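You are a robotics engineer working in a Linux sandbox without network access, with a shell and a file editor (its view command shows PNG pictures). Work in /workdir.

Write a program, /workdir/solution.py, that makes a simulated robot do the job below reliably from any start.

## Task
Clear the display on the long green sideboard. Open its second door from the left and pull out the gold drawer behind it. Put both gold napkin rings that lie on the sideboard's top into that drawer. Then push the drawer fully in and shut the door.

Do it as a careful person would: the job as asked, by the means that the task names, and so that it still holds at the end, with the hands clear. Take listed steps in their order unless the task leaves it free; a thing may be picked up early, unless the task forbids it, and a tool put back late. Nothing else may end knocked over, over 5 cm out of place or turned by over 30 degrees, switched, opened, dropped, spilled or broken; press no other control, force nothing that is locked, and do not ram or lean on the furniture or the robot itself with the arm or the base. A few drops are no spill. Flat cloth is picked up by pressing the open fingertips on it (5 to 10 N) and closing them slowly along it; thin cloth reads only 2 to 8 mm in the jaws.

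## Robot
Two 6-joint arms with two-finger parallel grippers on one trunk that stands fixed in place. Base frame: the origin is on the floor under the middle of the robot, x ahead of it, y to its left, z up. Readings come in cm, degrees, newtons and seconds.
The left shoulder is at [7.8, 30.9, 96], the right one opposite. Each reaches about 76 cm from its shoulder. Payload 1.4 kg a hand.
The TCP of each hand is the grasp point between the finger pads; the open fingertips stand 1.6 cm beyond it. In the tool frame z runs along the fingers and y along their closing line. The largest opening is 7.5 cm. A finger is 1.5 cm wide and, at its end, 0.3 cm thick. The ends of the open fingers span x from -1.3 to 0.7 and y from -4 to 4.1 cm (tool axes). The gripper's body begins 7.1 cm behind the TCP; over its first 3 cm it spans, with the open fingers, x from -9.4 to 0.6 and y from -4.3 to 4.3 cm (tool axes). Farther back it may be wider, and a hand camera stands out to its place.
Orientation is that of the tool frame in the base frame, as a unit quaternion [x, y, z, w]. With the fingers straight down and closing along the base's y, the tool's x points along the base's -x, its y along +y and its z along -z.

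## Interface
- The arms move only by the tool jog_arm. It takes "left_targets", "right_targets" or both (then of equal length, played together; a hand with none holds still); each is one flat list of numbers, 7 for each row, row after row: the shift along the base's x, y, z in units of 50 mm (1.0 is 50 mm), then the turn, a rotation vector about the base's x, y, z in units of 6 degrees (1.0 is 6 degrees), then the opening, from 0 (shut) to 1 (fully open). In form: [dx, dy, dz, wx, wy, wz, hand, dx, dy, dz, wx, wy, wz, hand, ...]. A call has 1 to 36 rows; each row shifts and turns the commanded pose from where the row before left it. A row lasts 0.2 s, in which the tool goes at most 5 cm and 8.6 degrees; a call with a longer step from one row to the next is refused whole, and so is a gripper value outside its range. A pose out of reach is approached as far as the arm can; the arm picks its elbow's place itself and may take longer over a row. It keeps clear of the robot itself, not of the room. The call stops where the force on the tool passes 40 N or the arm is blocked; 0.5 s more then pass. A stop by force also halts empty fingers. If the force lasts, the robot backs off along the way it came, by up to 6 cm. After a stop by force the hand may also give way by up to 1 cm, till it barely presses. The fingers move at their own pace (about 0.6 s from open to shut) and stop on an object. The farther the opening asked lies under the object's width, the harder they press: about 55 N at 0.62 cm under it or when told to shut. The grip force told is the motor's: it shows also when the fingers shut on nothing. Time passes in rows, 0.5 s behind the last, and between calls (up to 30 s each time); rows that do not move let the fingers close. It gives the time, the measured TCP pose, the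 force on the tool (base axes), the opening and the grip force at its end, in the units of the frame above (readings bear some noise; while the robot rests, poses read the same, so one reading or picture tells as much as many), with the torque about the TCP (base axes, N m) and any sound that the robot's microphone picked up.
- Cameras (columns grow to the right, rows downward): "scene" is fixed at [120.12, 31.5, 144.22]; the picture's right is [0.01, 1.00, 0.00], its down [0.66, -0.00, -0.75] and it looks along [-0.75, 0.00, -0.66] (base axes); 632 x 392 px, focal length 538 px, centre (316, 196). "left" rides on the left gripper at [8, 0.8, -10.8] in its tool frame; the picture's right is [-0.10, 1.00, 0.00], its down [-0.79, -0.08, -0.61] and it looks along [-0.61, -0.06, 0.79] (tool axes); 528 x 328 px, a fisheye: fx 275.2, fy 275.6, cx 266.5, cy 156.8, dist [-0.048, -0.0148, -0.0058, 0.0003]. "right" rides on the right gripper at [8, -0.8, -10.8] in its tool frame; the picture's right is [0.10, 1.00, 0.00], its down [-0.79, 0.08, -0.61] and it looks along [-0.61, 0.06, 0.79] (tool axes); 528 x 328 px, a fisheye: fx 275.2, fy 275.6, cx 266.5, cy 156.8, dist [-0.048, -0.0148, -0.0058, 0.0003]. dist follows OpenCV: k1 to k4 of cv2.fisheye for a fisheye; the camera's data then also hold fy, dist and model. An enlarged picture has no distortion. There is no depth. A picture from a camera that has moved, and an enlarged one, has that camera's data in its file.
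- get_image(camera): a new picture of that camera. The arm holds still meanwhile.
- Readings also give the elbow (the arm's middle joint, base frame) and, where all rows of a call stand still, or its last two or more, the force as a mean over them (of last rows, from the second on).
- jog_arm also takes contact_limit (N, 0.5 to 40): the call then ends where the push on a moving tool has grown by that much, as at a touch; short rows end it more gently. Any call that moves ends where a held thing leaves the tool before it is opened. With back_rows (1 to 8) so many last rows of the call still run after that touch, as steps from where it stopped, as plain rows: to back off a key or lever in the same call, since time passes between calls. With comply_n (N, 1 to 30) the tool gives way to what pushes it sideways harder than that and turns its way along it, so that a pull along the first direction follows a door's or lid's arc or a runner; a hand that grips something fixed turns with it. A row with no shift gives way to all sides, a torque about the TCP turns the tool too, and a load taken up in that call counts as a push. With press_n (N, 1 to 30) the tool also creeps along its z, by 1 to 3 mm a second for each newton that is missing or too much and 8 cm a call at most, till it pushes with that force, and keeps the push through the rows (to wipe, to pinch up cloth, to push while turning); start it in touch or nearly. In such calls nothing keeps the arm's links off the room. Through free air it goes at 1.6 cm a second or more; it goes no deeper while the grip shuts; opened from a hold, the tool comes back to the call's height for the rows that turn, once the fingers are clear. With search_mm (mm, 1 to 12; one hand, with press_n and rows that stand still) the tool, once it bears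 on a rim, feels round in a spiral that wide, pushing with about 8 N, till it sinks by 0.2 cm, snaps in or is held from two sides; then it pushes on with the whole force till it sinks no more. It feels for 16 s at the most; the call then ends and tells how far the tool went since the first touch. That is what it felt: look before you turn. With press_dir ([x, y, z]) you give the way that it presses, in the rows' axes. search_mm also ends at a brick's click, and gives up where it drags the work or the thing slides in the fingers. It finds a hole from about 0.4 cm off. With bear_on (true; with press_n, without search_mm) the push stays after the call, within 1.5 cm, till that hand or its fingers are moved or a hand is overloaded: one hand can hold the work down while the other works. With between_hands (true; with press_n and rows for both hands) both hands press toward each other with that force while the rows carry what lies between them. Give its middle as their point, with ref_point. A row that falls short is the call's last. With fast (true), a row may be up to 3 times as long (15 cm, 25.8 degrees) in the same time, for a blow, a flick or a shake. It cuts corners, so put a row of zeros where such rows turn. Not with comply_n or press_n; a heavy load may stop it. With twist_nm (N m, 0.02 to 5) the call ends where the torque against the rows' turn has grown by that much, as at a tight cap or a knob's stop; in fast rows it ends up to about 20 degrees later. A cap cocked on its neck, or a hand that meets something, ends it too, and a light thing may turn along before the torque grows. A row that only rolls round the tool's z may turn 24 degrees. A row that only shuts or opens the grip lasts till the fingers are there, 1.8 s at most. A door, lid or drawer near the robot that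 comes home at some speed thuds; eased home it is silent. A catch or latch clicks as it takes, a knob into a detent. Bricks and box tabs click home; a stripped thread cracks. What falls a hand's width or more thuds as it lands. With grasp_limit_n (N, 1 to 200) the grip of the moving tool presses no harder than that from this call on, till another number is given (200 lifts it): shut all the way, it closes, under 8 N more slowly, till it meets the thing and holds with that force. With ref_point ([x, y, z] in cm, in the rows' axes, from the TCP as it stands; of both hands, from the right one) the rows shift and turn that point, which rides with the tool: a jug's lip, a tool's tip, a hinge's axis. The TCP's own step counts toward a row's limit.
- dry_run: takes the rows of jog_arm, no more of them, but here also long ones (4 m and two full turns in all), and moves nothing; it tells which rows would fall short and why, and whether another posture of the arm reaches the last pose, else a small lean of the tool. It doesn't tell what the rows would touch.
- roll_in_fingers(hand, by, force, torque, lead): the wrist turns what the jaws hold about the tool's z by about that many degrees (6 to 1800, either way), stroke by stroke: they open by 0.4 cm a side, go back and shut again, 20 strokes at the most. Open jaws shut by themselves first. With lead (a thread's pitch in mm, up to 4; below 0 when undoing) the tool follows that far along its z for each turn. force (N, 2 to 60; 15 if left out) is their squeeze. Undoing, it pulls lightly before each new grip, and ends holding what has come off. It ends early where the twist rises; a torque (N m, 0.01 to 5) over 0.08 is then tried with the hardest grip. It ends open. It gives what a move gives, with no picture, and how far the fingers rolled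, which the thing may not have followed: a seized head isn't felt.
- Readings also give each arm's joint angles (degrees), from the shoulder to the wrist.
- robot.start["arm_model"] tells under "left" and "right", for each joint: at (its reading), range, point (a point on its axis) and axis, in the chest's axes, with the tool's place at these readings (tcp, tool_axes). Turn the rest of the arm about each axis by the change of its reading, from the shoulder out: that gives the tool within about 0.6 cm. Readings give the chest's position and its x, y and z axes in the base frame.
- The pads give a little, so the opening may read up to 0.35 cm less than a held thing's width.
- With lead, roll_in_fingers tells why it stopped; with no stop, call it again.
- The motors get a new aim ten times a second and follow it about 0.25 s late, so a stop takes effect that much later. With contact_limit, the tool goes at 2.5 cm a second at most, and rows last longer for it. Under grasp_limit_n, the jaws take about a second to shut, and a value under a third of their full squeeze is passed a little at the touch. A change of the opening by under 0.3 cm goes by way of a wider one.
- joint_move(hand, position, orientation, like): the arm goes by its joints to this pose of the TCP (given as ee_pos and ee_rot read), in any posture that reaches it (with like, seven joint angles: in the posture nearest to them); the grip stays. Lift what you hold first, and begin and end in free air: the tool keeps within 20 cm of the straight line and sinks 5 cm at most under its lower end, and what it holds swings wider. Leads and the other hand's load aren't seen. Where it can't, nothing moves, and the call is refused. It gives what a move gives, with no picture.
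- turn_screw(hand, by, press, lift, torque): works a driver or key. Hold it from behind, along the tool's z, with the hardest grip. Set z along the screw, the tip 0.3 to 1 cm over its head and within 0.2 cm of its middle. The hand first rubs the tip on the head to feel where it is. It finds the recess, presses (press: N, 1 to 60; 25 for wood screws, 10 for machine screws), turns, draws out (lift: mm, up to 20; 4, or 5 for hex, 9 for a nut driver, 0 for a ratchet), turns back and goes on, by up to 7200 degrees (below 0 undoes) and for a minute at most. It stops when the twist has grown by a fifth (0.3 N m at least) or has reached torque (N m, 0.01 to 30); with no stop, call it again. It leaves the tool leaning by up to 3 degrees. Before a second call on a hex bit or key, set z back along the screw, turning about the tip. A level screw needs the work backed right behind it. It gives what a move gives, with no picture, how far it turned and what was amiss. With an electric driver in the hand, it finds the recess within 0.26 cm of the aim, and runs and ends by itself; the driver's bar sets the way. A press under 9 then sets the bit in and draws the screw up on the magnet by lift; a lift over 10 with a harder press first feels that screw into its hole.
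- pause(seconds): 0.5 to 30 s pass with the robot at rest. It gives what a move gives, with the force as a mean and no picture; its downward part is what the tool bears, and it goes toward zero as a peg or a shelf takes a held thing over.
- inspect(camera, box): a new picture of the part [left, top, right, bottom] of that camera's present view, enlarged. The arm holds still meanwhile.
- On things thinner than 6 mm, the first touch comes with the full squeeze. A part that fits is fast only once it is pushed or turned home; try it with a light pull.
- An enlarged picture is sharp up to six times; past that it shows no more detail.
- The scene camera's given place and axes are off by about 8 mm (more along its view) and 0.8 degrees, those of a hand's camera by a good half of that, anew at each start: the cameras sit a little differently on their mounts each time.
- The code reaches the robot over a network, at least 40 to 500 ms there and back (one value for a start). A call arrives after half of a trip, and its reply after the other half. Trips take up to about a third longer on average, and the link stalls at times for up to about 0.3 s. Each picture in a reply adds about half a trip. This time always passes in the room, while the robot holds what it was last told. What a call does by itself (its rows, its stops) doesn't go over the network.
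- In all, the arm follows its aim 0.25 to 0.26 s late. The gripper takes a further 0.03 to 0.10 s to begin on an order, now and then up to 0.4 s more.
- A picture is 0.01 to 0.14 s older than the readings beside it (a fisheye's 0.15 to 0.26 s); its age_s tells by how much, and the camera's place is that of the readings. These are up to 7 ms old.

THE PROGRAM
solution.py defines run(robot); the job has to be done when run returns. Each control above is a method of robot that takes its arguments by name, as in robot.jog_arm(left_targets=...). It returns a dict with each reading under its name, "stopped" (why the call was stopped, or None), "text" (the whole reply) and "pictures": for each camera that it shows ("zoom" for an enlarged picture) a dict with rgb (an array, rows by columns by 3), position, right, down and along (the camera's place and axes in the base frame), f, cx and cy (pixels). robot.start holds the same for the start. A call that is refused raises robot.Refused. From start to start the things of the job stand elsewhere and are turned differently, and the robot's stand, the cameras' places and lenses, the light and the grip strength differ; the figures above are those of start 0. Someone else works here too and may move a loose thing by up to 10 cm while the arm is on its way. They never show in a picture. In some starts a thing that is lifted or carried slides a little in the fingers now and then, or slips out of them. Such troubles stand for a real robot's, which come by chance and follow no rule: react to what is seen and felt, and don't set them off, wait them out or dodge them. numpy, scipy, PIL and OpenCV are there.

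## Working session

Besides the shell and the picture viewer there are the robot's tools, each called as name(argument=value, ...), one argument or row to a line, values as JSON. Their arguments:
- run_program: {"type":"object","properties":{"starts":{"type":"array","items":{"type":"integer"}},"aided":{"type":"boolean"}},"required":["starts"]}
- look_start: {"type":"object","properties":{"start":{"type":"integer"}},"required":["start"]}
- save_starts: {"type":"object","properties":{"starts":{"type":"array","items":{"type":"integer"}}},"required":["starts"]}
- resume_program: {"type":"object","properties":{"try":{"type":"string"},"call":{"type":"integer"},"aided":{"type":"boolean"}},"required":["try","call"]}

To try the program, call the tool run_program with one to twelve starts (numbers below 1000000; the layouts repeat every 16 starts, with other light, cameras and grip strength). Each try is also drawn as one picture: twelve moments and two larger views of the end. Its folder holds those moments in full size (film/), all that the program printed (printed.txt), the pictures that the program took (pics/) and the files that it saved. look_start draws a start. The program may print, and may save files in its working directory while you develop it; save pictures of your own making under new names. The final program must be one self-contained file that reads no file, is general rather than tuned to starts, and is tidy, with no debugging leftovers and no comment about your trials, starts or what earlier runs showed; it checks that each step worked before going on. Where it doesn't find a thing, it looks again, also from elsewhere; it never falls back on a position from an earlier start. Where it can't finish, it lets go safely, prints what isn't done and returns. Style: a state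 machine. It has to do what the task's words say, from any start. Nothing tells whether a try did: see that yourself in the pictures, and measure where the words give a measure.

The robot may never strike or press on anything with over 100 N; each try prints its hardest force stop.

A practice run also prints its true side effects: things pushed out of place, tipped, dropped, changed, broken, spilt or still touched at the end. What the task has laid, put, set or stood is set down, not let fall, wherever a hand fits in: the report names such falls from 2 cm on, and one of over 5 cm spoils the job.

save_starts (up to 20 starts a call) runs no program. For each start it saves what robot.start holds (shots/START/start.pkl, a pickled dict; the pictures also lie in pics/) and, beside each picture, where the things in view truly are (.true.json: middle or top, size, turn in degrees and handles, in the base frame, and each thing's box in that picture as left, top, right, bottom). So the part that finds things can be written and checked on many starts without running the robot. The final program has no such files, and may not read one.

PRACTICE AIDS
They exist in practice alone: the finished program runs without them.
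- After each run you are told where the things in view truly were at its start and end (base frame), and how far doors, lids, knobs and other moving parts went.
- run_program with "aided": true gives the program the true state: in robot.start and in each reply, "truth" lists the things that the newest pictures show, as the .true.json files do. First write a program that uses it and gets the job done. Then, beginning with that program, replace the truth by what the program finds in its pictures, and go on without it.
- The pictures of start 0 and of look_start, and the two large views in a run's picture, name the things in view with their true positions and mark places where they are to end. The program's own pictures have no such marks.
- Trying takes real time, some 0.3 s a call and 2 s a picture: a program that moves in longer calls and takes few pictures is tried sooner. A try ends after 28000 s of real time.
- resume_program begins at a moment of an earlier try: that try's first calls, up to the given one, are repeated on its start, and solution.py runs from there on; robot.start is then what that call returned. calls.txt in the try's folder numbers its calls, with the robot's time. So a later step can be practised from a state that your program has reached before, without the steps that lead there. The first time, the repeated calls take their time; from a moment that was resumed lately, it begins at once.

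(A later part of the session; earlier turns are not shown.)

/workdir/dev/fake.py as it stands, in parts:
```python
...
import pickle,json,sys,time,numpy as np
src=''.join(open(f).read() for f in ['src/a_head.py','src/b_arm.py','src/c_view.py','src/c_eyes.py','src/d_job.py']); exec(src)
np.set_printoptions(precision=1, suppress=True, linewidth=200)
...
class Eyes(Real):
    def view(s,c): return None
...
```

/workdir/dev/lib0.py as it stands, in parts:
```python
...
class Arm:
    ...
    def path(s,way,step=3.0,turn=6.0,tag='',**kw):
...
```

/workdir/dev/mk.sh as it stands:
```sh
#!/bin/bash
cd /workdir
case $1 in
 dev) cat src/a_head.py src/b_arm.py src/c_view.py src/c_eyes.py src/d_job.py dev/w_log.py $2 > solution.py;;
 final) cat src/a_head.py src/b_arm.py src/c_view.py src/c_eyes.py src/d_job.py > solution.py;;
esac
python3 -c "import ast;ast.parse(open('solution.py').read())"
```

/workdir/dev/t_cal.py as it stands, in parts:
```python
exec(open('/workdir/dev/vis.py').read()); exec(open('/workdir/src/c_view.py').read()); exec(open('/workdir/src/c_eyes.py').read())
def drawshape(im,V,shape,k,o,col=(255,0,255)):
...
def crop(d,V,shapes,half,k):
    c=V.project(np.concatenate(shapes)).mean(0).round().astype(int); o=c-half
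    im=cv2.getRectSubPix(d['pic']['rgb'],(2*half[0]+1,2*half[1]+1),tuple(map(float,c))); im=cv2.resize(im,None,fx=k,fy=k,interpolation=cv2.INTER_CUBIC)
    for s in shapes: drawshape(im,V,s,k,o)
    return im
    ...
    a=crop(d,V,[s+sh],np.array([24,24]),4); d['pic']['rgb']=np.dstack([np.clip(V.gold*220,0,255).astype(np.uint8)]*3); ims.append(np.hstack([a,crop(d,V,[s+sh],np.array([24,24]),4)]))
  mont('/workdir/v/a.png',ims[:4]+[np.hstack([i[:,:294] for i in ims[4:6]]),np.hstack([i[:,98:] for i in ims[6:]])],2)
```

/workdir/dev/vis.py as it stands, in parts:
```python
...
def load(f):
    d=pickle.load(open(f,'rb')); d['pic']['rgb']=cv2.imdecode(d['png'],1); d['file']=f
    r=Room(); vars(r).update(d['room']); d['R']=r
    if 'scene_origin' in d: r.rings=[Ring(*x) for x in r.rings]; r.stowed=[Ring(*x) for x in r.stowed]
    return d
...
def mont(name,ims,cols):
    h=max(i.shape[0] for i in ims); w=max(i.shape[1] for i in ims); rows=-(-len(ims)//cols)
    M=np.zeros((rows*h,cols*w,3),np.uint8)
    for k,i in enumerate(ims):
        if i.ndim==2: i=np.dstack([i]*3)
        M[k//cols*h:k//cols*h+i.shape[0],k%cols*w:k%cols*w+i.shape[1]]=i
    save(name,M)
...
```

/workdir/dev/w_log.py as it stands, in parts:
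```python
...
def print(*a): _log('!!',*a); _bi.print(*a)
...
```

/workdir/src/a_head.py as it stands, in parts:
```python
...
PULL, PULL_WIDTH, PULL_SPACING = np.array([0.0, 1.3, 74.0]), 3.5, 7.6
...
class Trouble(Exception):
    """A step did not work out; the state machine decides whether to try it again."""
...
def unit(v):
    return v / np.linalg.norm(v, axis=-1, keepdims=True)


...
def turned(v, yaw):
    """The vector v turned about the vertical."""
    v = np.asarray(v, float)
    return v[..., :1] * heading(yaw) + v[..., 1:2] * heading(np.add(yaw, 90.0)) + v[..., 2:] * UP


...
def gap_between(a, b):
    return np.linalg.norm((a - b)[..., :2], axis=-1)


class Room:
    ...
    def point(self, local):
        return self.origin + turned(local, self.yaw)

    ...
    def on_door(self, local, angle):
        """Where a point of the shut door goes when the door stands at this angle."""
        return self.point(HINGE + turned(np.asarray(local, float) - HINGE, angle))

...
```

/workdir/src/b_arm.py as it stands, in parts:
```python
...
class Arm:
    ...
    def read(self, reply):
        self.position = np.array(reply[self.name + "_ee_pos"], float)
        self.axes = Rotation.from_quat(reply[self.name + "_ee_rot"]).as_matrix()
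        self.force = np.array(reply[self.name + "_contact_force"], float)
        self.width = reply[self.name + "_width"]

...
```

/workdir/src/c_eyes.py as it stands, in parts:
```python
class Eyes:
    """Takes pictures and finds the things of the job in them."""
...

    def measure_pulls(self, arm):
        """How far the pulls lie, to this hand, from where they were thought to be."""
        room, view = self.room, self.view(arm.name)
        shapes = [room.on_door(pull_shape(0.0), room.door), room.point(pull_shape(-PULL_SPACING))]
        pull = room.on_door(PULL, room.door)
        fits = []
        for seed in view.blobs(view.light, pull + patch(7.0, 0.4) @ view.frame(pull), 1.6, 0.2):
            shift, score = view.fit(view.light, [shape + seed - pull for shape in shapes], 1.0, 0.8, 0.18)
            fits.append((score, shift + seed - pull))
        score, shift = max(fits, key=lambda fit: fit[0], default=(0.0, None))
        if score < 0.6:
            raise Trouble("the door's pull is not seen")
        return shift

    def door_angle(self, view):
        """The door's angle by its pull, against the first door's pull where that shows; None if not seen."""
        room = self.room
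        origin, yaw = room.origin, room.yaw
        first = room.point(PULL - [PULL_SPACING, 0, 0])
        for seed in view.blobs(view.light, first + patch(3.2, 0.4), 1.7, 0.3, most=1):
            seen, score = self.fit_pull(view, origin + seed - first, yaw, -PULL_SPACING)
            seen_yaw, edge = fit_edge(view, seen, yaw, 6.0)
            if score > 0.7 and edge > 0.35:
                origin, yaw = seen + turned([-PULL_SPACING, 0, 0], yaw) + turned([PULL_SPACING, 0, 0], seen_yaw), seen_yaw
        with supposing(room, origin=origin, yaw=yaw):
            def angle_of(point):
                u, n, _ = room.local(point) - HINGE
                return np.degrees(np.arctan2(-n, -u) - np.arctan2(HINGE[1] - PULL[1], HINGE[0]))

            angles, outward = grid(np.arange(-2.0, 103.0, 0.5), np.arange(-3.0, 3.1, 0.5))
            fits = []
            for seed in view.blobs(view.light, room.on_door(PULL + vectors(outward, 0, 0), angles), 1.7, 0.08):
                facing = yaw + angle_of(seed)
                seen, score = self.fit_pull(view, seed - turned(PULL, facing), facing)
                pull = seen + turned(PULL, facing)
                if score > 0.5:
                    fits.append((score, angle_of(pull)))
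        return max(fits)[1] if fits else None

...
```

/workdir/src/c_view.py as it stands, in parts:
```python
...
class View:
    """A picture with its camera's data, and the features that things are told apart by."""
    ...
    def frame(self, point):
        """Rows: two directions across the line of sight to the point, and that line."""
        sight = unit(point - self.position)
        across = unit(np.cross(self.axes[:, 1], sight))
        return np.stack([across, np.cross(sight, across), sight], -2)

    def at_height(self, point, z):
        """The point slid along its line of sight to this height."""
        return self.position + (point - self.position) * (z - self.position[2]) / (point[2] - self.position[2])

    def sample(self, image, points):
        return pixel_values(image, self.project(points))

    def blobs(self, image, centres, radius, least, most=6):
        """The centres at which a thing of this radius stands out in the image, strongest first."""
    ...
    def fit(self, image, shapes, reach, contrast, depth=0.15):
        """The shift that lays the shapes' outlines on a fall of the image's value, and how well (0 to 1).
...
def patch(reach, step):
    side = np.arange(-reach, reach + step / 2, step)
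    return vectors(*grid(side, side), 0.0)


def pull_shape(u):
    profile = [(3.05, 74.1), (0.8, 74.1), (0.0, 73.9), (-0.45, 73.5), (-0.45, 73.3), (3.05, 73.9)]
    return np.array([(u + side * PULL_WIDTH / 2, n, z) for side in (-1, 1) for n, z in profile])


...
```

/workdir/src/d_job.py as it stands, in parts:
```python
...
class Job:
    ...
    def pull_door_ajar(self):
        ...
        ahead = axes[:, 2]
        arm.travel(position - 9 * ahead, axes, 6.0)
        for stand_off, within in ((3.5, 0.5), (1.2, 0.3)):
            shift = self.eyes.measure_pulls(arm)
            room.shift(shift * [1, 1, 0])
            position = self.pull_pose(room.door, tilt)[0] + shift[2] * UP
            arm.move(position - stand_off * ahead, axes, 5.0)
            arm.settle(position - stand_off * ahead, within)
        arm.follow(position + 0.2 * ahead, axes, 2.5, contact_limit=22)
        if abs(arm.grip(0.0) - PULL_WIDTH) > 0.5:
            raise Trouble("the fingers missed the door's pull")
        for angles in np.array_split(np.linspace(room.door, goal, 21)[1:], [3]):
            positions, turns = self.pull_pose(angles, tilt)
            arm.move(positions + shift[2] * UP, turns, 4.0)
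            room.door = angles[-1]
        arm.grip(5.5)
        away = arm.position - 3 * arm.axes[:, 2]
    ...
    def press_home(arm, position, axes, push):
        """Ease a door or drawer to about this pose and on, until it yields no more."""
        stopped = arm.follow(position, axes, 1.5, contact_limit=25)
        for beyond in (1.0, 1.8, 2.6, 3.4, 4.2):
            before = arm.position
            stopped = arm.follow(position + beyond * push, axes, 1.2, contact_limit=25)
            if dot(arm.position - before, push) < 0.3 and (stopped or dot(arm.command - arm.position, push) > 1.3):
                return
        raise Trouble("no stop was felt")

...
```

```bash
cd /workdir && cat runs/010_start17/log.txt | cut -c1-240
```

```text
== find_sideboard #0
 -- find_front #2 True (([44.76, 46.71,  0.  ]), (314.22222222222223))
  #3 6s r n=16 [ 47.  -84.3  97. ] lag [0.1 0.  0. ] F [4. 0. 1.] w 7.5 t2 e102 
  #4 7s l n=2 [ -4.2 -23.6  97.2] lag [ 0.1 -0.   0.3] F [2. 4. 2.] w 7.5 t2 e101 
 -- survey #6 [[(([-1.5, 16.3, 77.2]), 'flat'), (([18.8, 12.2, 77.2]), 'flat')], []] orn [] co [] TRUE [([19.8, 11.9, 77.2]), ([-0.3, 15.7, 77.2])]
   end find_sideboard cpu 0.5 door 0.0 drawer 0.0 true [0.0]
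== pull_door_ajar #6
  #7 10s l n=8 [ 0.  -6.2 81.4] lag [0.  0.1 0.6] F [1. 0. 2.] w 5.99 t37 e121 
 -- measure_pulls #9 [ 0.1  -0.78 -0.29] (([44.76, 46.71,  0.  ]), (314.22222222222223))
  #10 14s l n=6 [-0.1 -3.5 76.3] lag [-0.1 -0.5  0.2] F [-1. -4.  2.] w 5.99 t37 e117 
  #11 14s l n=1 [ 0.1 -3.  76.1] lag [-0.  -0.5  0.1] F [-3. -6.  3.] w 5.99 t37 e116 
 -- measure_pulls #13 [ 0.2   0.02 -0.3 ] (([44.86, 45.93,  0.  ]), (314.22222222222223))
  #14 17s l n=3 [-0.  -1.5 74.2] lag [-0.1 -0.3  0.1] F [-0. -3.  2.] w 5.99 t37 e112 
  #15 18s l n=3 [ 0.  -0.6 73.2] lag [-0.1 -0.2  0.2] F [-2. -4.  3.] w 5.99 t37 e110 
  #16 20s l n=3 [ 0.7 -0.5 73.2] lag [ 0.6 -0.1  0.2] F [ 2. -1.  1.] w 3.42 t37 e109 
  #17 21s l n=4 [ 1.  -2.6 73.2] lag [0.7 0.6 0.1] F [ 3.  7. -4.] w 3.39 t38 e114 
  #18 26s l n=20 [  5.5 -18.3  73.2] lag [0.6 0.2 0.1] F [ 1.  2. -0.] w 3.42 t37 e123 
  #19 28s l n=3 [  5.4 -18.5  73.2] lag [0.4 0.1 0.1] F [ 0. -0.  1.] w 5.52 t37 e123 
  #20 30s l n=8 [  6.  -20.5  80.7] lag [-0.4 -0.2 -0.5] F [-2.  0. -3.] w 5.52 t36 e118 
   end pull_door_ajar cpu 0.7 door 23.0 drawer 0.0 true [22.6]
== check_door_open #20
  #21 32s l n=6 [  4.6 -18.1  90.3] lag [ 0.1 -0.3 -0.5] F [ 4.  1. -2.] w 7.5 t1 e97 
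 -- door_angle #23 21.839726498849664 [22.6, 0.0]
   end check_door_open cpu 0.2 door 22.4 drawer 0.0 true [22.6, 0.0]
== swing_door_open #23
  #24 40s l n=12 [ 6.7 -6.8 79.2] lag [0.  0.2 0.6] F [ 1. -0.  2.] w 0.0 t15 e92 
  #25 41s l n=1 [ 6.7 -7.  78.6] lag [-0.1  0.2  0.6] F [-1.  0.  2.] w 0.0 t15 e93 
  #26 44s l n=13 [ 6.7 -7.  72.5] lag [0.  0.2 0.5] F [ 0. -1.  2.] w 0.0 t15 e94 
  #27 48s l n=17 [ 11.5 -19.4  71.8] lag [-0.2  0.2 -0.2] F [ 0.  1. -3.] w 0.0 t15 e109 
  #28 52s l n=16 [ 19.3 -28.7  72.8] lag [-0.   0.2  0.3] F [-3.  0.  0.] w 0.0 t15 e102 
  #29 58s l n=27 [ 32.2 -31.7  72.6] lag [-0.2 -0.3  0.3] F [-2. -1.  1.] w 0.0 t34 e90 
  #30 62s l n=17 [ 40.2 -38.5  72.4] lag [-0.3  0.3  0.3] F [-8. -0.  4.] w 0.0 t53 e85 
  #31 65s l n=9 [ 43.7 -38.9  72.2] lag [-0.1  0.3  0.3] F [1. 1. 1.] w 0.0 t60 e79 
  #32 67s l n=8 [ 41.3 -38.9  78.5] lag [ 0.1  0.2 -0.4] F [ 4.  0. -3.] w 0.0 t60 e90 
   end swing_door_open cpu 4.1 door 90.0 drawer 0.0 true [87.7, 0.0]
== check_door_open #32
  #33 69s l n=5 [ 38.  -43.6  86.9] lag [-0.3  0.4 -1.1] F [-8.  1. -3.] w 7.45 t29 e52 
 -- door_angle #35 89.60976893166321 [87.7, 0.0]
   end check_door_open cpu 0.1 door 89.8 drawer 0.0 true [87.7, 0.0]
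== pull_drawer #35
  #36 77s l n=28 [20.8 -2.6 68.3] lag [ 0.1 -0.3  0.5] F [-2. -2.  4.] w 4.45 t80 e86 
 -- measure_knob #38 [20.77  4.85 66.28] 
  #39 80s l n=4 [20.9  0.8 67.4] lag [ 0.1 -0.   0.7] F [-4. -4.  6.] w 4.45 t80 e79 
  #40 81s l n=1 [20.7  0.8 66.5] lag [ 0.  -0.1  0.4] F [-3. -3.  4.] w 4.45 t80 e78 
 -- measure_knob #42 [20.82  4.77 66.2 ] 
  #43 83s l n=3 [20.8  3.1 66.3] lag [0.1 0.  0.7] F [-2. -2.  4.] w 4.45 t80 e73 
  #44 85s l n=4 [20.8  5.  66.1] lag [ 0.1 -0.   0.8] F [-2. -3.  4.] w 4.45 t80 e69 
  #45 86s l n=3 [21.5  5.  66.2] lag [ 0.8 -0.   0.9] F [ 0. -2.  3.] w 1.76 t81 e68 
  #46 93s l n=31 [ 21.7 -19.3  66.1] lag [1.1 0.4 0.7] F [4. 2. 2.] w 1.68 t81 e105 
  #47 94s l n=3 [ 20.9 -19.6  65.7] lag [0.3 0.1 0.3] F [0. 0. 1.] w 4.48 t80 e106 
  #48 96s l n=4 [ 19.6 -22.8  65.3] lag [-0.3  0.  -0.4] F [-0.  2. -6.] w 4.48 t80 e108 
 -- measure_knob #50 [ 21.45 -18.01  66.44] 
  #51 99s l n=5 [ 19.3 -22.8  72.4] lag [-0.2  0.  -0.3] F [ 2.  1. -4.] w 4.48 t80 e120 
   end pull_drawer cpu 0.7 door 89.8 drawer 24.3 true [87.7, 23.76]
== pull_drawer #51
  #53 108s l n=38 [ 20.6 -11.3  81.8] lag [ 0.2 -0.1  0.4] F [-2. -2.  2.] w 7.5 t11 e60 
 -- survey #55 [[(([18.9, 14.5, 75.8]), 'flat')], []] orn [] co [([36., -7.]), ([ 5., -6.])] TRUE [([19.1, 12.2, 77.2]), ([-1.1, 16. , 77.2])]
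   end pull_drawer cpu 1.1 door 89.8 drawer 24.3 true [87.7, 23.76]
== find_rings #55
 -- survey #57 [[(([18.9, 14.5, 75.8]), 'flat')], []] orn [] co [([36., -7.]), ([ 5., -6.])] TRUE [([19.1, 12.2, 77.2]), ([-1.1, 16. , 77.2])]
   end find_rings cpu 0.9 door 89.8 drawer 24.3 true [87.7, 23.76]
== pick_ring #57
  #58 116s l n=10 [16.9 10.2 85.2] lag [-0.2  0.   0.9] F [4. 5. 2.] w 6.78 t46 e62 
 -- ring #60 [18.6 13.2 76.6] [0. 0. 1.] orn [] TRUE [([19.1, 12.2, 77.2]), ([-1.1, 16. , 77.2])]
  #61 119s l n=4 [17.4 10.8 80.8] lag [-0.3 -0.2  0.5] F [-7. -9.  2.] w 6.78 t45 e60 
  #62 120s l n=1 [17.6 11.  80.2] lag [-0.4 -0.2  0.3] F [-6. -8.  1.] w 6.78 t45 e60 
 -- ring #64 [18.8 13.1 76.9] [0. 0. 1.] orn [] TRUE [([19.1, 12.2, 77.2]), ([-1.1, 16. , 77.2])]
  #65 124s l n=7 [18.8 12.9 77.9] lag [-0.1  0.1  0.6] F [-4. -5.  2.] w 6.78 t46 e51 
  #66 125s l n=3 [18.9 12.9 77.9] lag [-0.   0.1  0.6] F [-3. -5.  1.] w 4.34 t46 e51 
   end pick_ring cpu 2.0 door 89.8 drawer 24.3 true [87.7, 23.76]
== stow_ring #66
  #67 127s l n=4 [18.5 12.5 80.3] lag [-0.4 -0.4 -1.6] F [ 4.  6. -4.] w 4.34 t44 e50 
  #68 131s l n=17 [22.8 -5.3 68.4] lag [-0.6 -0.   0.1] F [-3. -2.  3.] w 4.31 t45 e89 
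  #69 133s l n=6 [23.  -5.3 65.8] lag [-0.4 -0.   0.2] F [-3. -2.  3.] w 4.31 t45 e87 
  #70 135s l n=3 [22.9 -5.3 65.8] lag [-0.5  0.   0.3] F [ 0. -0.  0.] w 5.91 t45 e88 
  #71 137s l n=8 [23.2 -5.2 76.8] lag [-0.2  0.1 -0.6] F [ 2.  2. -4.] w 5.91 t45 e91 
   end stow_ring cpu 0.8 door 89.8 drawer 24.3 true [87.7, 23.76]
== check_ring #71
  #72 145s l n=34 [19.7 -6.8 82.1] lag [-0.3  0.1  0.5] F [-4. -3.  0.] w 7.5 t11 e48 
 -- survey #74 [[], [(([22.5, -4.8, 63.6]), 'flat')]] orn [] co [([ 5., -6.]), ([37., -6.])] TRUE [([22.4, -5.6, 65.2]), ([-1.1, 16. , 77.2])]
   end check_ring cpu 1.1 door 89.8 drawer 24.3 true [87.7, 23.76]
== find_rings #74
 -- survey #76 [[], [(([22.4, -4.8, 63.8]), 'flat')]] orn [] co [([ 5., -6.]), ([37., -6.])] TRUE [([22.4, -5.6, 65.2]), ([-1.1, 16. , 77.2])]
 -- survey #78 [[(([-1.8, 16.5, 77.2]), 'flat')], [(([22.1, -6. , 65.2]), 'flat')]] orn [] co [([ 5., -6.]), ([37., -6.])] TRUE [([22.4, -5.6, 65.2]), ([-1.1, 16. , 77.2])]
   end find_rings cpu 1.0 door 89.8 drawer 24.3 true [87.7, 23.76]
== pick_ring #78
  #79 153s l n=9 [-2.9 13.2 84.7] lag [-0.3 -0.  -0.8] F [ 0.  3. -1.] w 6.8 t29 e56 
 -- ring #81 [-1.5 16.9 76.6] [0. 0. 1.] orn [([-14.,  23.])] TRUE [([22.4, -5.6, 65.2]), ([-1.1, 16. , 77.2])]
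  #82 157s l n=5 [-2.4 15.  81.2] lag [-0.4 -0.2  0.4] F [-3. -9.  0.] w 6.8 t30 e52 
  #83 158s l n=1 [-2.1 15.1 80.8] lag [-0.5 -0.2  0.3] F [-3. -8.  0.] w 6.8 t30 e52 
 -- ring #85 [-1.5 16.8 76.8] [0. 0. 1.] orn [([-14.,  23.])] TRUE [([22.4, -5.6, 65.2]), ([-1.1, 16. , 77.2])]
  #86 161s l n=7 [-1.5 16.3 78. ] lag [-0.3 -0.2  0.5] F [ -4. -13.   2.] w 6.8 t30 e47 
  #87 163s l n=3 [-1.5 16.4 78. ] lag [-0.3 -0.1  0.5] F [-2. -5.  1.] w 4.31 t30 e47 
   end pick_ring cpu 1.1 door 89.8 drawer 24.3 true [87.7, 23.76]
== stow_ring #87
  #88 165s l n=4 [-1.6 15.9 80.4] lag [-0.2 -0.5 -1.6] F [-1. -2. -2.] w 4.31 t28 e44 
  #89 170s l n=23 [ 15.5 -10.2  68.6] lag [-0.4 -0.1  0.2] F [-3. -3.  2.] w 4.31 t29 e97 
  #90 172s l n=6 [ 15.5 -10.3  65.9] lag [-0.4 -0.2  0.3] F [-3. -2.  3.] w 4.31 t29 e96 
  #91 173s l n=3 [ 15.9 -10.   66.1] lag [-0.   0.1  0.4] F [-1. -1.  2.] w 5.91 t30 e96 
  #92 176s l n=8 [ 15.6 -10.2  76.7] lag [-0.3 -0.1 -0.7] F [-1.  0. -3.] w 5.91 t29 e97 
   end stow_ring cpu 0.7 door 89.8 drawer 24.3 true [87.7, 23.76]
== check_ring #92
  #93 177s l n=3 [ 14.7 -13.5  81.2] lag [-0.1 -0.  -0.4] F [-2. -1. -1.] w 7.5 t10 e81 
 -- survey #95 [[], [(([22.2, -4.8, 63.4]), 'flat'), (([14.7, -9.8, 63.7]), 'flat')]] orn [([-14.,  23.])] co [([ 5., -6.]), ([36., -7.])] TRUE [([22.4, -5.6, 65.2]), ([ 15.4, -10.5,  65.2])]
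   end check_ring cpu 1.2 door 89.8 drawer 24.3 true [87.7, 23.76]
== find_rings #95
 -- survey #97 [[], [(([22.2, -4.8, 63.4]), 'flat'), (([14.7, -9.8, 63.7]), 'flat')]] orn [([-14.,  23.])] co [([ 5., -6.]), ([36., -7.])] TRUE [([22.4, -5.6, 65.2]), ([ 15.4, -10.5,  65.2])]
   end find_rings cpu 1.2 door 89.8 drawer 24.3 true [87.7, 23.76]
== push_drawer #97
  #99 192s l n=43 [ 30.5 -25.4  69.5] lag [0.3 0.1 0.6] F [ 2. -1.  2.] w 0.0 t85 e87 
  #100 194s l n=5 [ 30.1 -22.5  66.3] lag [-0.1 -0.1  0.4] F [-2. -2.  4.] w 0.0 t85 e81 
  #101 201s l n=34 [30.5  0.1 65.9] lag [ 0.3 -0.8  0.1] F [-4. -6.  6.] w 0.0 t85 e57 
  #102 204s l n=14 [30.7  4.2 65.9] lag [ 0.5 -0.7  0.1] F [-7. -8.  6.] w 0.0 t85 e47 
  #103 206s l n=5 [30.7  5.1 65.8] lag [ 0.5 -0.8  0.1] F [-4. -6.  5.] w 0.0 t85 e44 
  #104 207s l n=4 [30.9  5.7 65.7] lag [ 0.7 -1.  -0.1] F [-6. -9.  7.] w 0.0 t85 e42 ['heard: thud']
  #105 209s l n=4 [31.1  5.7 65.5] lag [ 0.9 -1.7 -0.3] F [ -7. -13.   7.] w 0.0 t85 e40 
  #106 211s l n=7 [30.6 -0.4 64.2] lag [-0.6 -0.2 -1.2] F [ 3.  2. -6.] w 0.0 t84 e54 
   end push_drawer cpu 0.3 door 89.8 drawer 0.0 true [87.7, -0.0]
== check_drawer_in #106
  #107 216s l n=21 [20.2 -2.4 66.1] lag [-0.5 -0.2 -1. ] F [ 2.  2. -5.] w 4.54 t80 e83 
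  #108 218s l n=4 [21.1  0.8 67.2] lag [0.4 0.  0.7] F [-1. -2.  2.] w 4.54 t81 e78 
  #109 218s l n=1 [20.6  0.7 66.2] lag [ 0.2 -0.1  0.4] F [-3. -4.  6.] w 4.54 t80 e78 
 -- measure_knob #111 [20.83  4.67 66.14] 
  #112 221s l n=3 [19.7 -2.3 65.5] lag [-0.6 -0.1 -0.9] F [ 3.  3. -7.] w 4.54 t79 e83 
   end check_drawer_in cpu 0.6 door 89.8 drawer 0.1 true [87.7, -0.0]
== shut_door #112
  #113 229s l n=25 [ 53.2 -33.7  80.2] lag [ 0.2 -0.1  0.5] F [-17.  -2.   2.] w 0.0 t54 e25 
  #114 230s l n=1 [ 53.1 -33.6  80. ] lag [ 0.2 -0.2  0.7] F [ 4. -1.  1.] w 0.0 t54 e26 
  #115 234s l n=13 [ 52.9 -33.7  73.8] lag [-0.  -0.3  0.6] F [-12.  -1.   4.] w 0.0 t53 e24 
  #116 240s l n=28 [ 39.7 -38.   71.5] lag [ 0.   0.3 -0.6] F [ 8.  1. -1.] w 0.0 t25 e48 
  #117 247s l n=31 [ 26.4 -33.3  72.3] lag [ 0.   0.2 -0.5] F [ 7.  2. -3.] w 0.0 t5 e68 
  #118 251s l n=17 [ 15.8 -25.3  72.6] lag [-0.1 -0.3 -0.3] F [ 3.  1. -2.] w 0.0 t5 e95 
  #119 254s l n=16 [  9.1 -14.7  73.1] lag [ 0.  -0.2  0.2] F [-3. -4.  3.] w 0.0 t5 e95 
  #120 259s l n=19 [ 6.  -5.  71.9] lag [-0.1 -0.2 -0.6] F [ 4.  5. -2.] w 0.0 t14 e89 ['heard: click']
  #121 263s l n=20 [10.2 -1.1 73.2] lag [-0.4 -0.1  0.2] F [-3. -4.  3.] w 0.0 t25 e85 
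  #122 265s l n=5 [10.6 -0.1 73.2] lag [-0.1 -0.   0.3] F [-2. -5.  1.] w 0.0 t26 e83 
  #123 266s l n=4 [10.5  0.2 73.3] lag [-0.2 -0.5  0.3] F [-2. -7.  2.] w 0.0 t25 e81 
  #124 268s l n=4 [10.4  0.2 73.3] lag [-0.2 -1.3  0.4] F [-3. -7.  4.] w 0.0 t23 e79 
  #125 270s l n=9 [ 9.8 -2.6 79.8] lag [-0.5 -0.4 -0.9] F [-1. -0. -2.] w 0.0 t24 e86 
   end shut_door cpu 2.6 door 0.0 drawer 0.1 true [-0.0, -0.0]
== check_door_shut #125
  #126 273s l n=9 [-1.6 -2.8 89.5] lag [-0.1 -0.5 -0.8] F [-0. -0. -2.] w 7.5 t9 e73 
 -- door_angle #128 0.009442885738641181 [-0.0, -0.0]
   end check_door_shut cpu 0.6 door 0.0 drawer 0.1 true [-0.0, -0.0]
  #129 277s l n=7 [ -5.1 -23.1  96.9] lag [-0.1  0.2 -0.1] F [1. 4. 2.] w 7.5 t3 e102 
!! The job is done.
```

```bash
cd /workdir && cat > dev/t_pull.py <<'E'
__name__='x'
exec(open('/workdir/dev/t_cal.py').read())
ims=[]
for f in sys.argv[1:]:
    d=load(f); room=d['R']; view=View(d['pic'])
    shapes = [room.on_door(pull_shape(0.0), room.door), room.point(pull_shape(-PULL_SPACING))]
    pull = room.on_door(PULL, room.door)
    fits=[]
    for seed in view.blobs(view.light, pull + patch(7.0, 0.4) @ view.frame(pull), 1.6, 0.2):
        shift, score = view.fit(view.light, [shape + seed - pull for shape in shapes], 1.0, 0.8, 0.18)
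        fits.append((score, shift + seed - pull))
        print(os.path.basename(f),turned(seed-pull,-room.yaw),turned(shift+seed-pull,-room.yaw),'%.2f'%score)
    s,sh=max(fits,key=lambda x:x[0])
    ims.append(crop(d,view,[x+sh for x in shapes],np.array([110,40]),3))
    d['pic']['rgb']=np.dstack([np.clip((view.light-2)*70,0,255).astype(np.uint8)]*3)
    ims.append(crop(d,view,[x+sh for x in shapes],np.array([110,40]),3))
mont('/workdir/v/a.png',ims,2)
E
python3 dev/t_pull.py runs/010_start26/v009* runs/010_start26/v013* runs/010_start26/v020* runs/010_start17/v013*
```

```text
v009_pull_door_ajar.pkl [-0.65 -0.23 -0.5 ] [-1.04  0.17 -0.01] 0.62
v009_pull_door_ajar.pkl [-7.05  0.09 -0.48] [-9.68  2.32 -1.61] 0.43
v009_pull_door_ajar.pkl [-2.57  0.3   0.33] [-1.05  0.17 -0.  ] 0.62
v009_pull_door_ajar.pkl [3.35 1.69 3.54] [3.76 6.61 1.9 ] 0.27
v009_pull_door_ajar.pkl [7.37 1.56 3.67] [10.83 10.88  0.62] 0.24
v009_pull_door_ajar.pkl [-6.34  1.71  2.68] [-10.05   9.83  -0.09] 0.26
v013_pull_door_ajar.pkl [-0.25 -0.19 -0.55] [-0.42 -0.18 -0.12] 0.51
v013_pull_door_ajar.pkl [-7.05  0.11 -0.51] [-9.46  2.15 -1.24] 0.44
v013_pull_door_ajar.pkl [-3.52  1.39  3.42] [-1.59 -0.83  3.85] 0.27
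v013_pull_door_ajar.pkl [2.49 1.14 3.43] [2.18 4.42 2.97] 0.19
v013_pull_door_ajar.pkl [-4.06  2.51  6.47] [-1.67 -3.28  7.54] 0.22
v013_pull_door_ajar.pkl [7.3  0.96 3.52] [9.95 5.13 2.83] 0.21
v020_pull_door_ajar.pkl [ 0.18 -0.1  -0.19] [-0.02  0.16  0.38] 0.57
v020_pull_door_ajar.pkl [-7.06  0.03 -0.47] [-8.56  2.27 -1.35] 0.43
v020_pull_door_ajar.pkl [-3.5   1.72  3.28] [-4.41 11.74 -0.09] 0.23
v020_pull_door_ajar.pkl [3.74 1.6  3.56] [3.99 7.56 1.77] 0.24
v020_pull_door_ajar.pkl [-1.74  0.38  0.65] [-0.81  2.4  -0.95] 0.51
v020_pull_door_ajar.pkl [7.35 1.53 3.7 ] [11.09 10.68  1.03] 0.22
v013_pull_door_ajar.pkl [-0.25 -0.18 -0.55] [ 0.13  0.16 -0.3 ] 0.65
v013_pull_door_ajar.pkl [-6.65  0.1  -0.52] [-7.97  1.08 -0.46] 0.46
v013_pull_door_ajar.pkl [7.22 0.51 2.38] [7.17 0.27 3.03] 0.24
v013_pull_door_ajar.pkl [-3.94  1.24  3.1 ] [-1.26 -4.33  4.25] 0.30
v013_pull_door_ajar.pkl [2.44 0.82 2.69] [2.37 6.66 1.62] 0.23
v013_pull_door_ajar.pkl [ 2.14 -0.34 -0.71] [ 0.35  1.84 -1.02] 0.45
```

View /workdir/v/a.png

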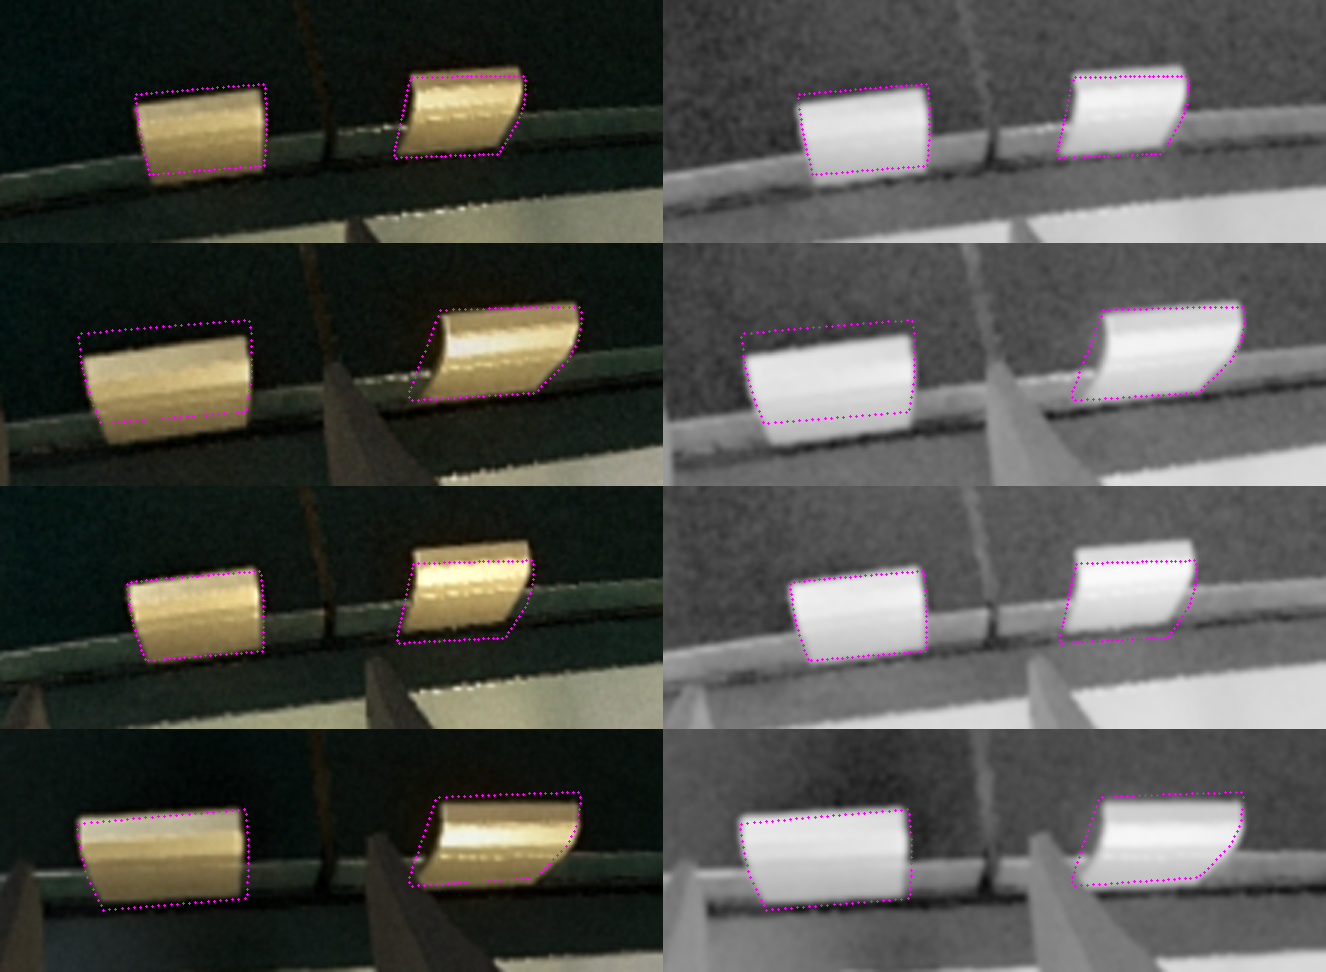

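```bash
cd /workdir && python3 - <<'E'
import re
s=open('src/c_eyes.py').read()
a=s.index('    def measure_pulls'); b=s.index('    def door_angle')
s=s[:a]+'''    def measure_pulls(self, arm):
        """How far the door's pull lies, to this hand, from where it was thought to be.

        Its range is told by its distance from the first door's pull.
        """
        room, view = self.room, self.view(arm.name)
        pulls = room.on_door(PULL, room.door), room.point(PULL - [PULL_SPACING, 0, 0])
        shapes = room.on_door(pull_shape(0.0), room.door), room.point(pull_shape(-PULL_SPACING))
        fits = []
        for seed in view.blobs(view.light, pulls[0] + patch(7.0, 0.4) @ view.frame(pulls[0]), 1.6, 0.2, most=4):
            guess = view.at_height(seed, PULL[2]) - pulls[0]
            shifts, scores = zip(*(view.fit(view.light, [shape + guess], 1.4, 0.8) for shape in shapes))
            fits.append((min(scores), [view.at_height(pull + guess + shift, PULL[2])
                                       for pull, shift in zip(pulls, shifts)]))
        score, seen = max(fits, key=lambda fit: fit[0], default=(0.0, None))
        if score < 0.5:
            raise Trouble("the door's pull is not seen")
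        scale = gap_between(*pulls) / gap_between(*seen)
        return view.position + scale * (seen[0] - view.position) - pulls[0]

'''+s[b:]
open('src/c_eyes.py','w').write(s)
E
cat > dev/t_pull.py <<'E'
__name__='x'
exec(open('/workdir/dev/t_cal.py').read())
class A: name='x'
for f in sys.argv[1:]:
    d=load(f); room=d['R']; view=View(d['pic']); E=Eyes(None,room,[]); E.view=lambda c:view
    sc=[]; ff=view.fit
    def fit(*a,**k):
        o=ff(*a,**k); sc.append(round(float(o[1]),2)); return o
    view.fit=fit
    try: sh=turned(E.measure_pulls(A),-room.yaw)
    except Trouble: sh=None
    print(f[5:30],sh,sc)
E
python3 dev/t_pull.py runs/010_start*/v*_pull_door* runs/007*/v*pulls.pkl
```

```text
010_start17/v009_pull_doo [ 0.66 -1.17 -0.05] [0.9, 0.18, 0.91, 0.9, 0.91, 0.9, 0.3, 0.38]
010_start17/v013_pull_doo [ 0.13 -1.01  0.01] [0.93, 0.87, 0.87, 0.22, 0.31, 0.38, 0.43, 0.41]
010_start26/v009_pull_doo [-1.    0.46  0.09] [0.9, 0.85, 0.85, 0.2, 0.89, 0.85, 0.35, 0.31]
010_start26/v013_pull_doo [-0.41  0.49  0.08] [0.9, 0.74, 0.74, 0.24, 0.44, 0.4, 0.38, 0.35]
010_start26/v020_pull_doo [0.   0.46 0.23] [0.9, 0.84, 0.84, 0.24, 0.43, 0.38, 0.35, 0.39]
010_start26/v026_pull_doo [0.02 0.39 0.27] [0.91, 0.82, 0.82, 0.22, 0.43, 0.38, 0.34, 0.39]
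010_start26/v032_pull_doo [0.03 0.39 0.26] [0.91, 0.82, 0.82, 0.24, 0.42, 0.39, 0.34, 0.39]
010_start26/v038_pull_doo [0.02 0.33 0.29] [0.9, 0.81, 0.81, 0.24, 0.43, 0.39, 0.33, 0.32]
007_start0/v007_measure_p [ 0.11 -0.76  0.69] [0.91, 0.89, 0.89, 0.19, 0.4, 0.28, 0.91, 0.89]
007_start0/v011_measure_p [ 0.03 -0.92  0.55] [0.89, 0.81, 0.81, 0.23, 0.0, 0.0, 0.34, 0.28]
007_start3/v007_measure_p [-0.31 -1.28  0.4 ] [0.91, 0.87, 0.87, 0.25, 0.39, 0.34, 0.36, 0.39]
007_start3/v011_measure_p [-0.07 -1.37  0.36] [0.92, 0.82, 0.41, 0.31, 0.82, 0.24, 0.33, 0.31]
```

```bash
cd /workdir && python3 - <<'E'
s=open('src/c_eyes.py').read()
a=s.index('    def measure_pulls'); b=s.index('    def door_angle')
s=s[:a]+'''    def measure_pulls(self, arm):
        """How far the door's pull lies, to this hand, from where it was thought to be.

        Its range is told by how far from the first door's pull it shows.
        """
        room, view = self.room, self.view(arm.name)
        pulls = np.array([room.on_door(PULL, room.door), room.point(PULL - [PULL_SPACING, 0, 0])])
        shapes = room.on_door(pull_shape(0.0), room.door), room.point(pull_shape(-PULL_SPACING))
        fits = []
        for seed in view.blobs(view.light, pulls[0] + patch(7.0, 0.4) @ view.frame(pulls[0]), 1.6, 0.2, most=4):
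            shifts, scores = zip(*(view.fit(view.light, [shape + seed - pulls[0]], 1.4, 0.8, 0.2) for shape in shapes))
            fits.append((min(scores), pulls + seed - pulls[0] + shifts))
        score, seen = max(fits, key=lambda fit: fit[0], default=(0.0, None))
        if score < 0.55:
            raise Trouble("the door's pull is not seen")
        scale = view.angle_between(*(pulls - pulls[0] + seen[0])) / view.angle_between(*seen)
        return view.position + scale * (seen[0] - view.position) - pulls[0]

'''+s[b:]
open('src/c_eyes.py','w').write(s)
s=open('src/c_view.py').read()
s=s.replace('''    def sample(self, image, points):''','''    def angle_between(self, a, b):
        return np.arccos(unit(a - self.position) @ unit(b - self.position))

    def sample(self, image, points):''')
open('src/c_view.py','w').write(s)
E
python3 dev/t_pull.py runs/010_start*/v*_pull_door* runs/007*/v*pulls.pkl
```

```text
010_start17/v009_pull_doo [ 0.69 -0.79 -0.27] [0.9, 0.22, 0.91, 0.9, 0.91, 0.9, 0.45, 0.37]
010_start17/v013_pull_doo [ 0.18 -0.36 -0.23] [0.93, 0.87, 0.87, 0.25, 0.32, 0.42, 0.49, 0.48]
010_start26/v009_pull_doo [-1.   -0.11  0.38] [0.9, 0.85, 0.85, 0.2, 0.89, 0.85, 0.33, 0.43]
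010_start26/v013_pull_doo [-0.42 -0.1   0.29] [0.9, 0.74, 0.74, 0.24, 0.4, 0.44, 0.36, 0.41]
010_start26/v020_pull_doo [-0.02 -0.2   0.53] [0.9, 0.84, 0.84, 0.25, 0.4, 0.35, 0.33, 0.41]
010_start26/v026_pull_doo [-0.01 -0.22  0.55] [0.91, 0.82, 0.82, 0.22, 0.4, 0.35, 0.33, 0.39]
010_start26/v032_pull_doo [ 0.01 -0.25  0.56] [0.91, 0.82, 0.82, 0.25, 0.39, 0.35, 0.33, 0.39]
010_start26/v038_pull_doo [ 0.   -0.32  0.59] [0.9, 0.81, 0.81, 0.24, 0.4, 0.36, 0.33, 0.4]
007_start0/v007_measure_p [ 0.12 -0.45  0.53] [0.91, 0.89, 0.89, 0.22, 0.37, 0.27, 0.91, 0.89]
007_start0/v011_measure_p [ 0.04 -0.49  0.41] [0.9, 0.81, 0.81, 0.24, 0.45, 0.18, 0.35, 0.44]
007_start3/v007_measure_p [-0.31 -0.99  0.24] [0.91, 0.87, 0.87, 0.25, 0.39, 0.32, 0.35, 0.39]
007_start3/v011_measure_p [-0.09 -0.93  0.2 ] [0.92, 0.82, 0.39, 0.38, 0.82, 0.24, 0.39, 0.39]
```

```bash
cd /workdir && sed -i 's/arm.follow(position + 0.2 \* ahead, axes, 2.5, contact_limit=22)/arm.follow(position + 0.2 * ahead + 0.3 * heading(room.yaw + 90 + room.door), axes, 2.5, contact_limit=22)/; s/        stopped = arm.follow(position, axes, 1.5, contact_limit=25)/        arm.follow(position, axes, 1.5, contact_limit=25)/' src/d_job.py && dev/mk.sh dev && python3 dev/fake.py 26 | tail -3
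```

```text
start 26 The job is done.
```

run_program(
  starts=[26,19,25,20],
  aided=true,
)

```text
start 26: the program ran to its end; ended at 204 s after 110 calls; force stops 0; side effects: none; picture: runs/011_start26/film.png
truly, at the start (base frame, cm): second sideboard door middle [66.7, -2.3, 48.4], turned to 0.0 degrees (shut 0.0, open 100.0); napkin ring middle [73.6, 2.0, 77.2], turned 128.0 degrees; napkin ring middle [78.8, 27.2, 77.2], turned -45.0 degrees
truly, at the end (base frame, cm): second sideboard door middle [41.7, -26.1, 48.4], turned to 88.8 degrees (shut 0.0, open 100.0); coaster drawer middle [67.8, -0.9, 64.8], slid to 21.95 (shut 0.0, open 28.0); napkin ring middle [57.0, -0.7, 65.2], turned 149.0 degrees; inner drawer top [65.9, -0.9, 64.0], turned -90.0 degrees; napkin ring middle [78.8, 27.2, 77.2], turned -45.0 degrees
truly, parts that move: second sideboard door turns from 0 (shut) to 100 (open) degrees: 0 at the start, 0 to 88.8 on the way, 88.8 at the end; first sideboard door turns from 0 (shut) to 108 (open) degrees: 0 at the start, 0 to 0 on the way, 0 at the end; coaster drawer slides from 0 (shut) to 280 (open) mm: 0 at the start, 0 to 219.6 on the way, 219.5 at the end
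pick_ring: a ring is out of reach
pick_ring: a ring is out of reach
pick_ring: a ring is out of reach
pick_ring: a ring is out of reach
pick_ring: a ring is out of reach
pick_ring: a ring is out of reach
pick_ring: a ring is out of reach
pick_ring: a ring is out of reach
pick_ring: a ring is out of reach
pick_ring: a ring is out of reach
pick_ring: a ring is out of reach
pick_ring: a ring is out of reach
pick_ring: a ring is out of reach
pick_ring: a ring is out of reach
Not done: put both rings into the drawer; push the drawer in; shut the door

start 19: the program ran to its end; ended at 289 s after 142 calls; force stops 0; side effects: none; picture: runs/011_start19/film.png
truly, at the start (base frame, cm): second sideboard door middle [55.8, 3.1, 48.4], turned to 0.0 degrees (shut 0.0, open 100.0); napkin ring middle [60.4, 14.4, 77.2], turned -127.0 degrees; napkin ring middle [50.3, 17.2, 77.2], turned -36.0 degrees; small marble obelisk middle [58.8, 36.1, 80.5], turned -45.0 degrees; left marble lamp middle [39.6, 54.0, 114.3], turned -45.0 degrees; tall glass vase middle [77.3, 20.6, 97.1], turned -45.0 degrees
truly, at the end (base frame, cm): second sideboard door middle [55.8, 3.1, 48.4], turned to -0.0 degrees (shut 0.0, open 100.0); coaster drawer middle [71.2, 20.4, 64.8], slid to -0.0 (shut 0.0, open 28.0); napkin ring middle [63.8, 16.6, 65.2], turned -175.0 degrees; napkin ring middle [67.8, 10.6, 65.2], turned -58.0 degrees; left marble lamp middle [39.6, 54.0, 114.3], turned -45.0 degrees; small marble obelisk middle [58.8, 36.1, 80.5], turned -45.0 degrees; marble coaster middle [54.4, 26.2, 64.4], turned -45.0 degrees
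truly, parts that move: second sideboard door turns from 0 (shut) to 100 (open) degrees: 0 at the start, 0 to 90.9 on the way, -0 at the end; left lamp price tag turns from -2 (shut) to 150 (open) degrees: -0 at the start, -0 to -0 on the way, -0 at the end; first sideboard door turns from 0 (shut) to 108 (open) degrees: 0 at the start, 0 to 0 on the way, 0 at the end; coaster drawer slides from 0 (shut) to 280 (open) mm: 0 at the start, 0 to 238.6 on the way, -0 at the end; napkin drawer slides from 0 (shut) to 280 (open) mm: 0 at the start, 0 to 0 on the way, 0 at the end; third sideboard door turns from 0 (shut) to 100 (open) degrees: 0 at the start, 0 to 0 on the way, 0 at the end
The job is done.

start 25: the program ran to its end; ended at 246 s after 123 calls; force stops 0; side effects: none; picture: runs/011_start25/film.png
truly, at the start (base frame, cm): second sideboard door middle [52.3, 46.7, 48.4], turned to 0.0 degrees (shut 0.0, open 100.0); napkin ring middle [35.1, 61.0, 77.2], turned 141.0 degrees; napkin ring middle [26.6, 64.3, 77.2], turned 42.0 degrees; small marble obelisk middle [17.2, 67.0, 80.5], turned 0.0 degrees; left lamp price tag middle [10.5, 71.2, 111.6], turned to -0.0 degrees (shut -2.0, open 150.0); left marble lamp middle [4.8, 71.2, 114.3], turned 0.0 degrees
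truly, at the end (base frame, cm): second sideboard door middle [75.5, 21.7, 48.4], turned to 87.5 degrees (shut 0.0, open 100.0); coaster drawer middle [50.9, 69.8, 64.8], slid to 0.0 (shut 0.0, open 28.0); napkin ring middle [35.1, 61.0, 77.2], turned 141.0 degrees; napkin ring middle [26.6, 64.3, 77.2], turned 42.0 degrees; small marble obelisk middle [17.2, 67.0, 80.5], turned 0.0 degrees; left marble lamp middle [4.8, 71.2, 114.3], turned 0.0 degrees; left lamp price tag middle [10.5, 71.2, 111.6], turned to -0.0 degrees (shut -2.0, open 150.0)
truly, parts that move: second sideboard door turns from 0 (shut) to 100 (open) degrees: 0 at the start, 0 to 87.5 on the way, 87.5 at the end; left lamp price tag turns from -2 (shut) to 150 (open) degrees: -0 at the start, -0 to -0 on the way, -0 at the end; first sideboard door turns from 0 (shut) to 108 (open) degrees: 0 at the start, 0 to 0 on the way, 0 at the end; coaster drawer slides from 0 (shut) to 280 (open) mm: 0 at the start, 0 to 0 on the way, 0 at the end
Not done: open the door; pull out the drawer; put both rings into the drawer; push the drawer in; shut the door

start 20: the program ran to its end; ended at 294 s after 147 calls; force stops 0; side effects: none; picture: runs/011_start20/film.png
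truly, at the start (base frame, cm): second sideboard door middle [55.8, 3.1, 48.4], turned to 0.0 degrees (shut 0.0, open 100.0); napkin ring middle [63.0, 12.2, 77.2], turned 92.0 degrees; napkin ring middle [41.5, 21.3, 77.2], turned 48.0 degrees; left lamp price tag middle [43.7, 50.0, 111.6], turned to -0.0 degrees (shut -2.0, open 150.0); left marble lamp middle [39.6, 54.0, 114.3], turned -45.0 degrees; small marble obelisk middle [58.3, 35.7, 80.5], turned -45.0 degrees
truly, at the end (base frame, cm): second sideboard door middle [55.8, 3.1, 48.4], turned to -0.0 degrees (shut 0.0, open 100.0); coaster drawer middle [71.2, 20.4, 64.8], slid to -0.0 (shut 0.0, open 28.0); napkin ring middle [66.3, 14.8, 65.2], turned 38.0 degrees; napkin ring middle [59.0, 17.0, 65.2], turned 7.0 degrees; left marble lamp middle [39.6, 54.0, 114.3], turned -45.0 degrees; left lamp price tag middle [43.7, 50.0, 111.6], turned to -0.0 degrees (shut -2.0, open 150.0); small marble obelisk middle [58.3, 35.7, 80.5], turned -45.0 degrees; marble coaster middle [54.4, 26.2, 64.4], turned -45.0 degrees
truly, parts that move: second sideboard door turns from 0 (shut) to 100 (open) degrees: 0 at the start, 0 to 86.9 on the way, -0 at the end; left lamp price tag turns from -2 (shut) to 150 (open) degrees: -0 at the start, -0 to -0 on the way, -0 at the end; first sideboard door turns from 0 (shut) to 108 (open) degrees: 0 at the start, 0 to 0 on the way, 0 at the end; coaster drawer slides from 0 (shut) to 280 (open) mm: 0 at the start, 0 to 239 on the way, -0 at the end; napkin drawer slides from 0 (shut) to 280 (open) mm: 0 at the start, 0 to 0 on the way, 0 at the end
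The job is done.
```

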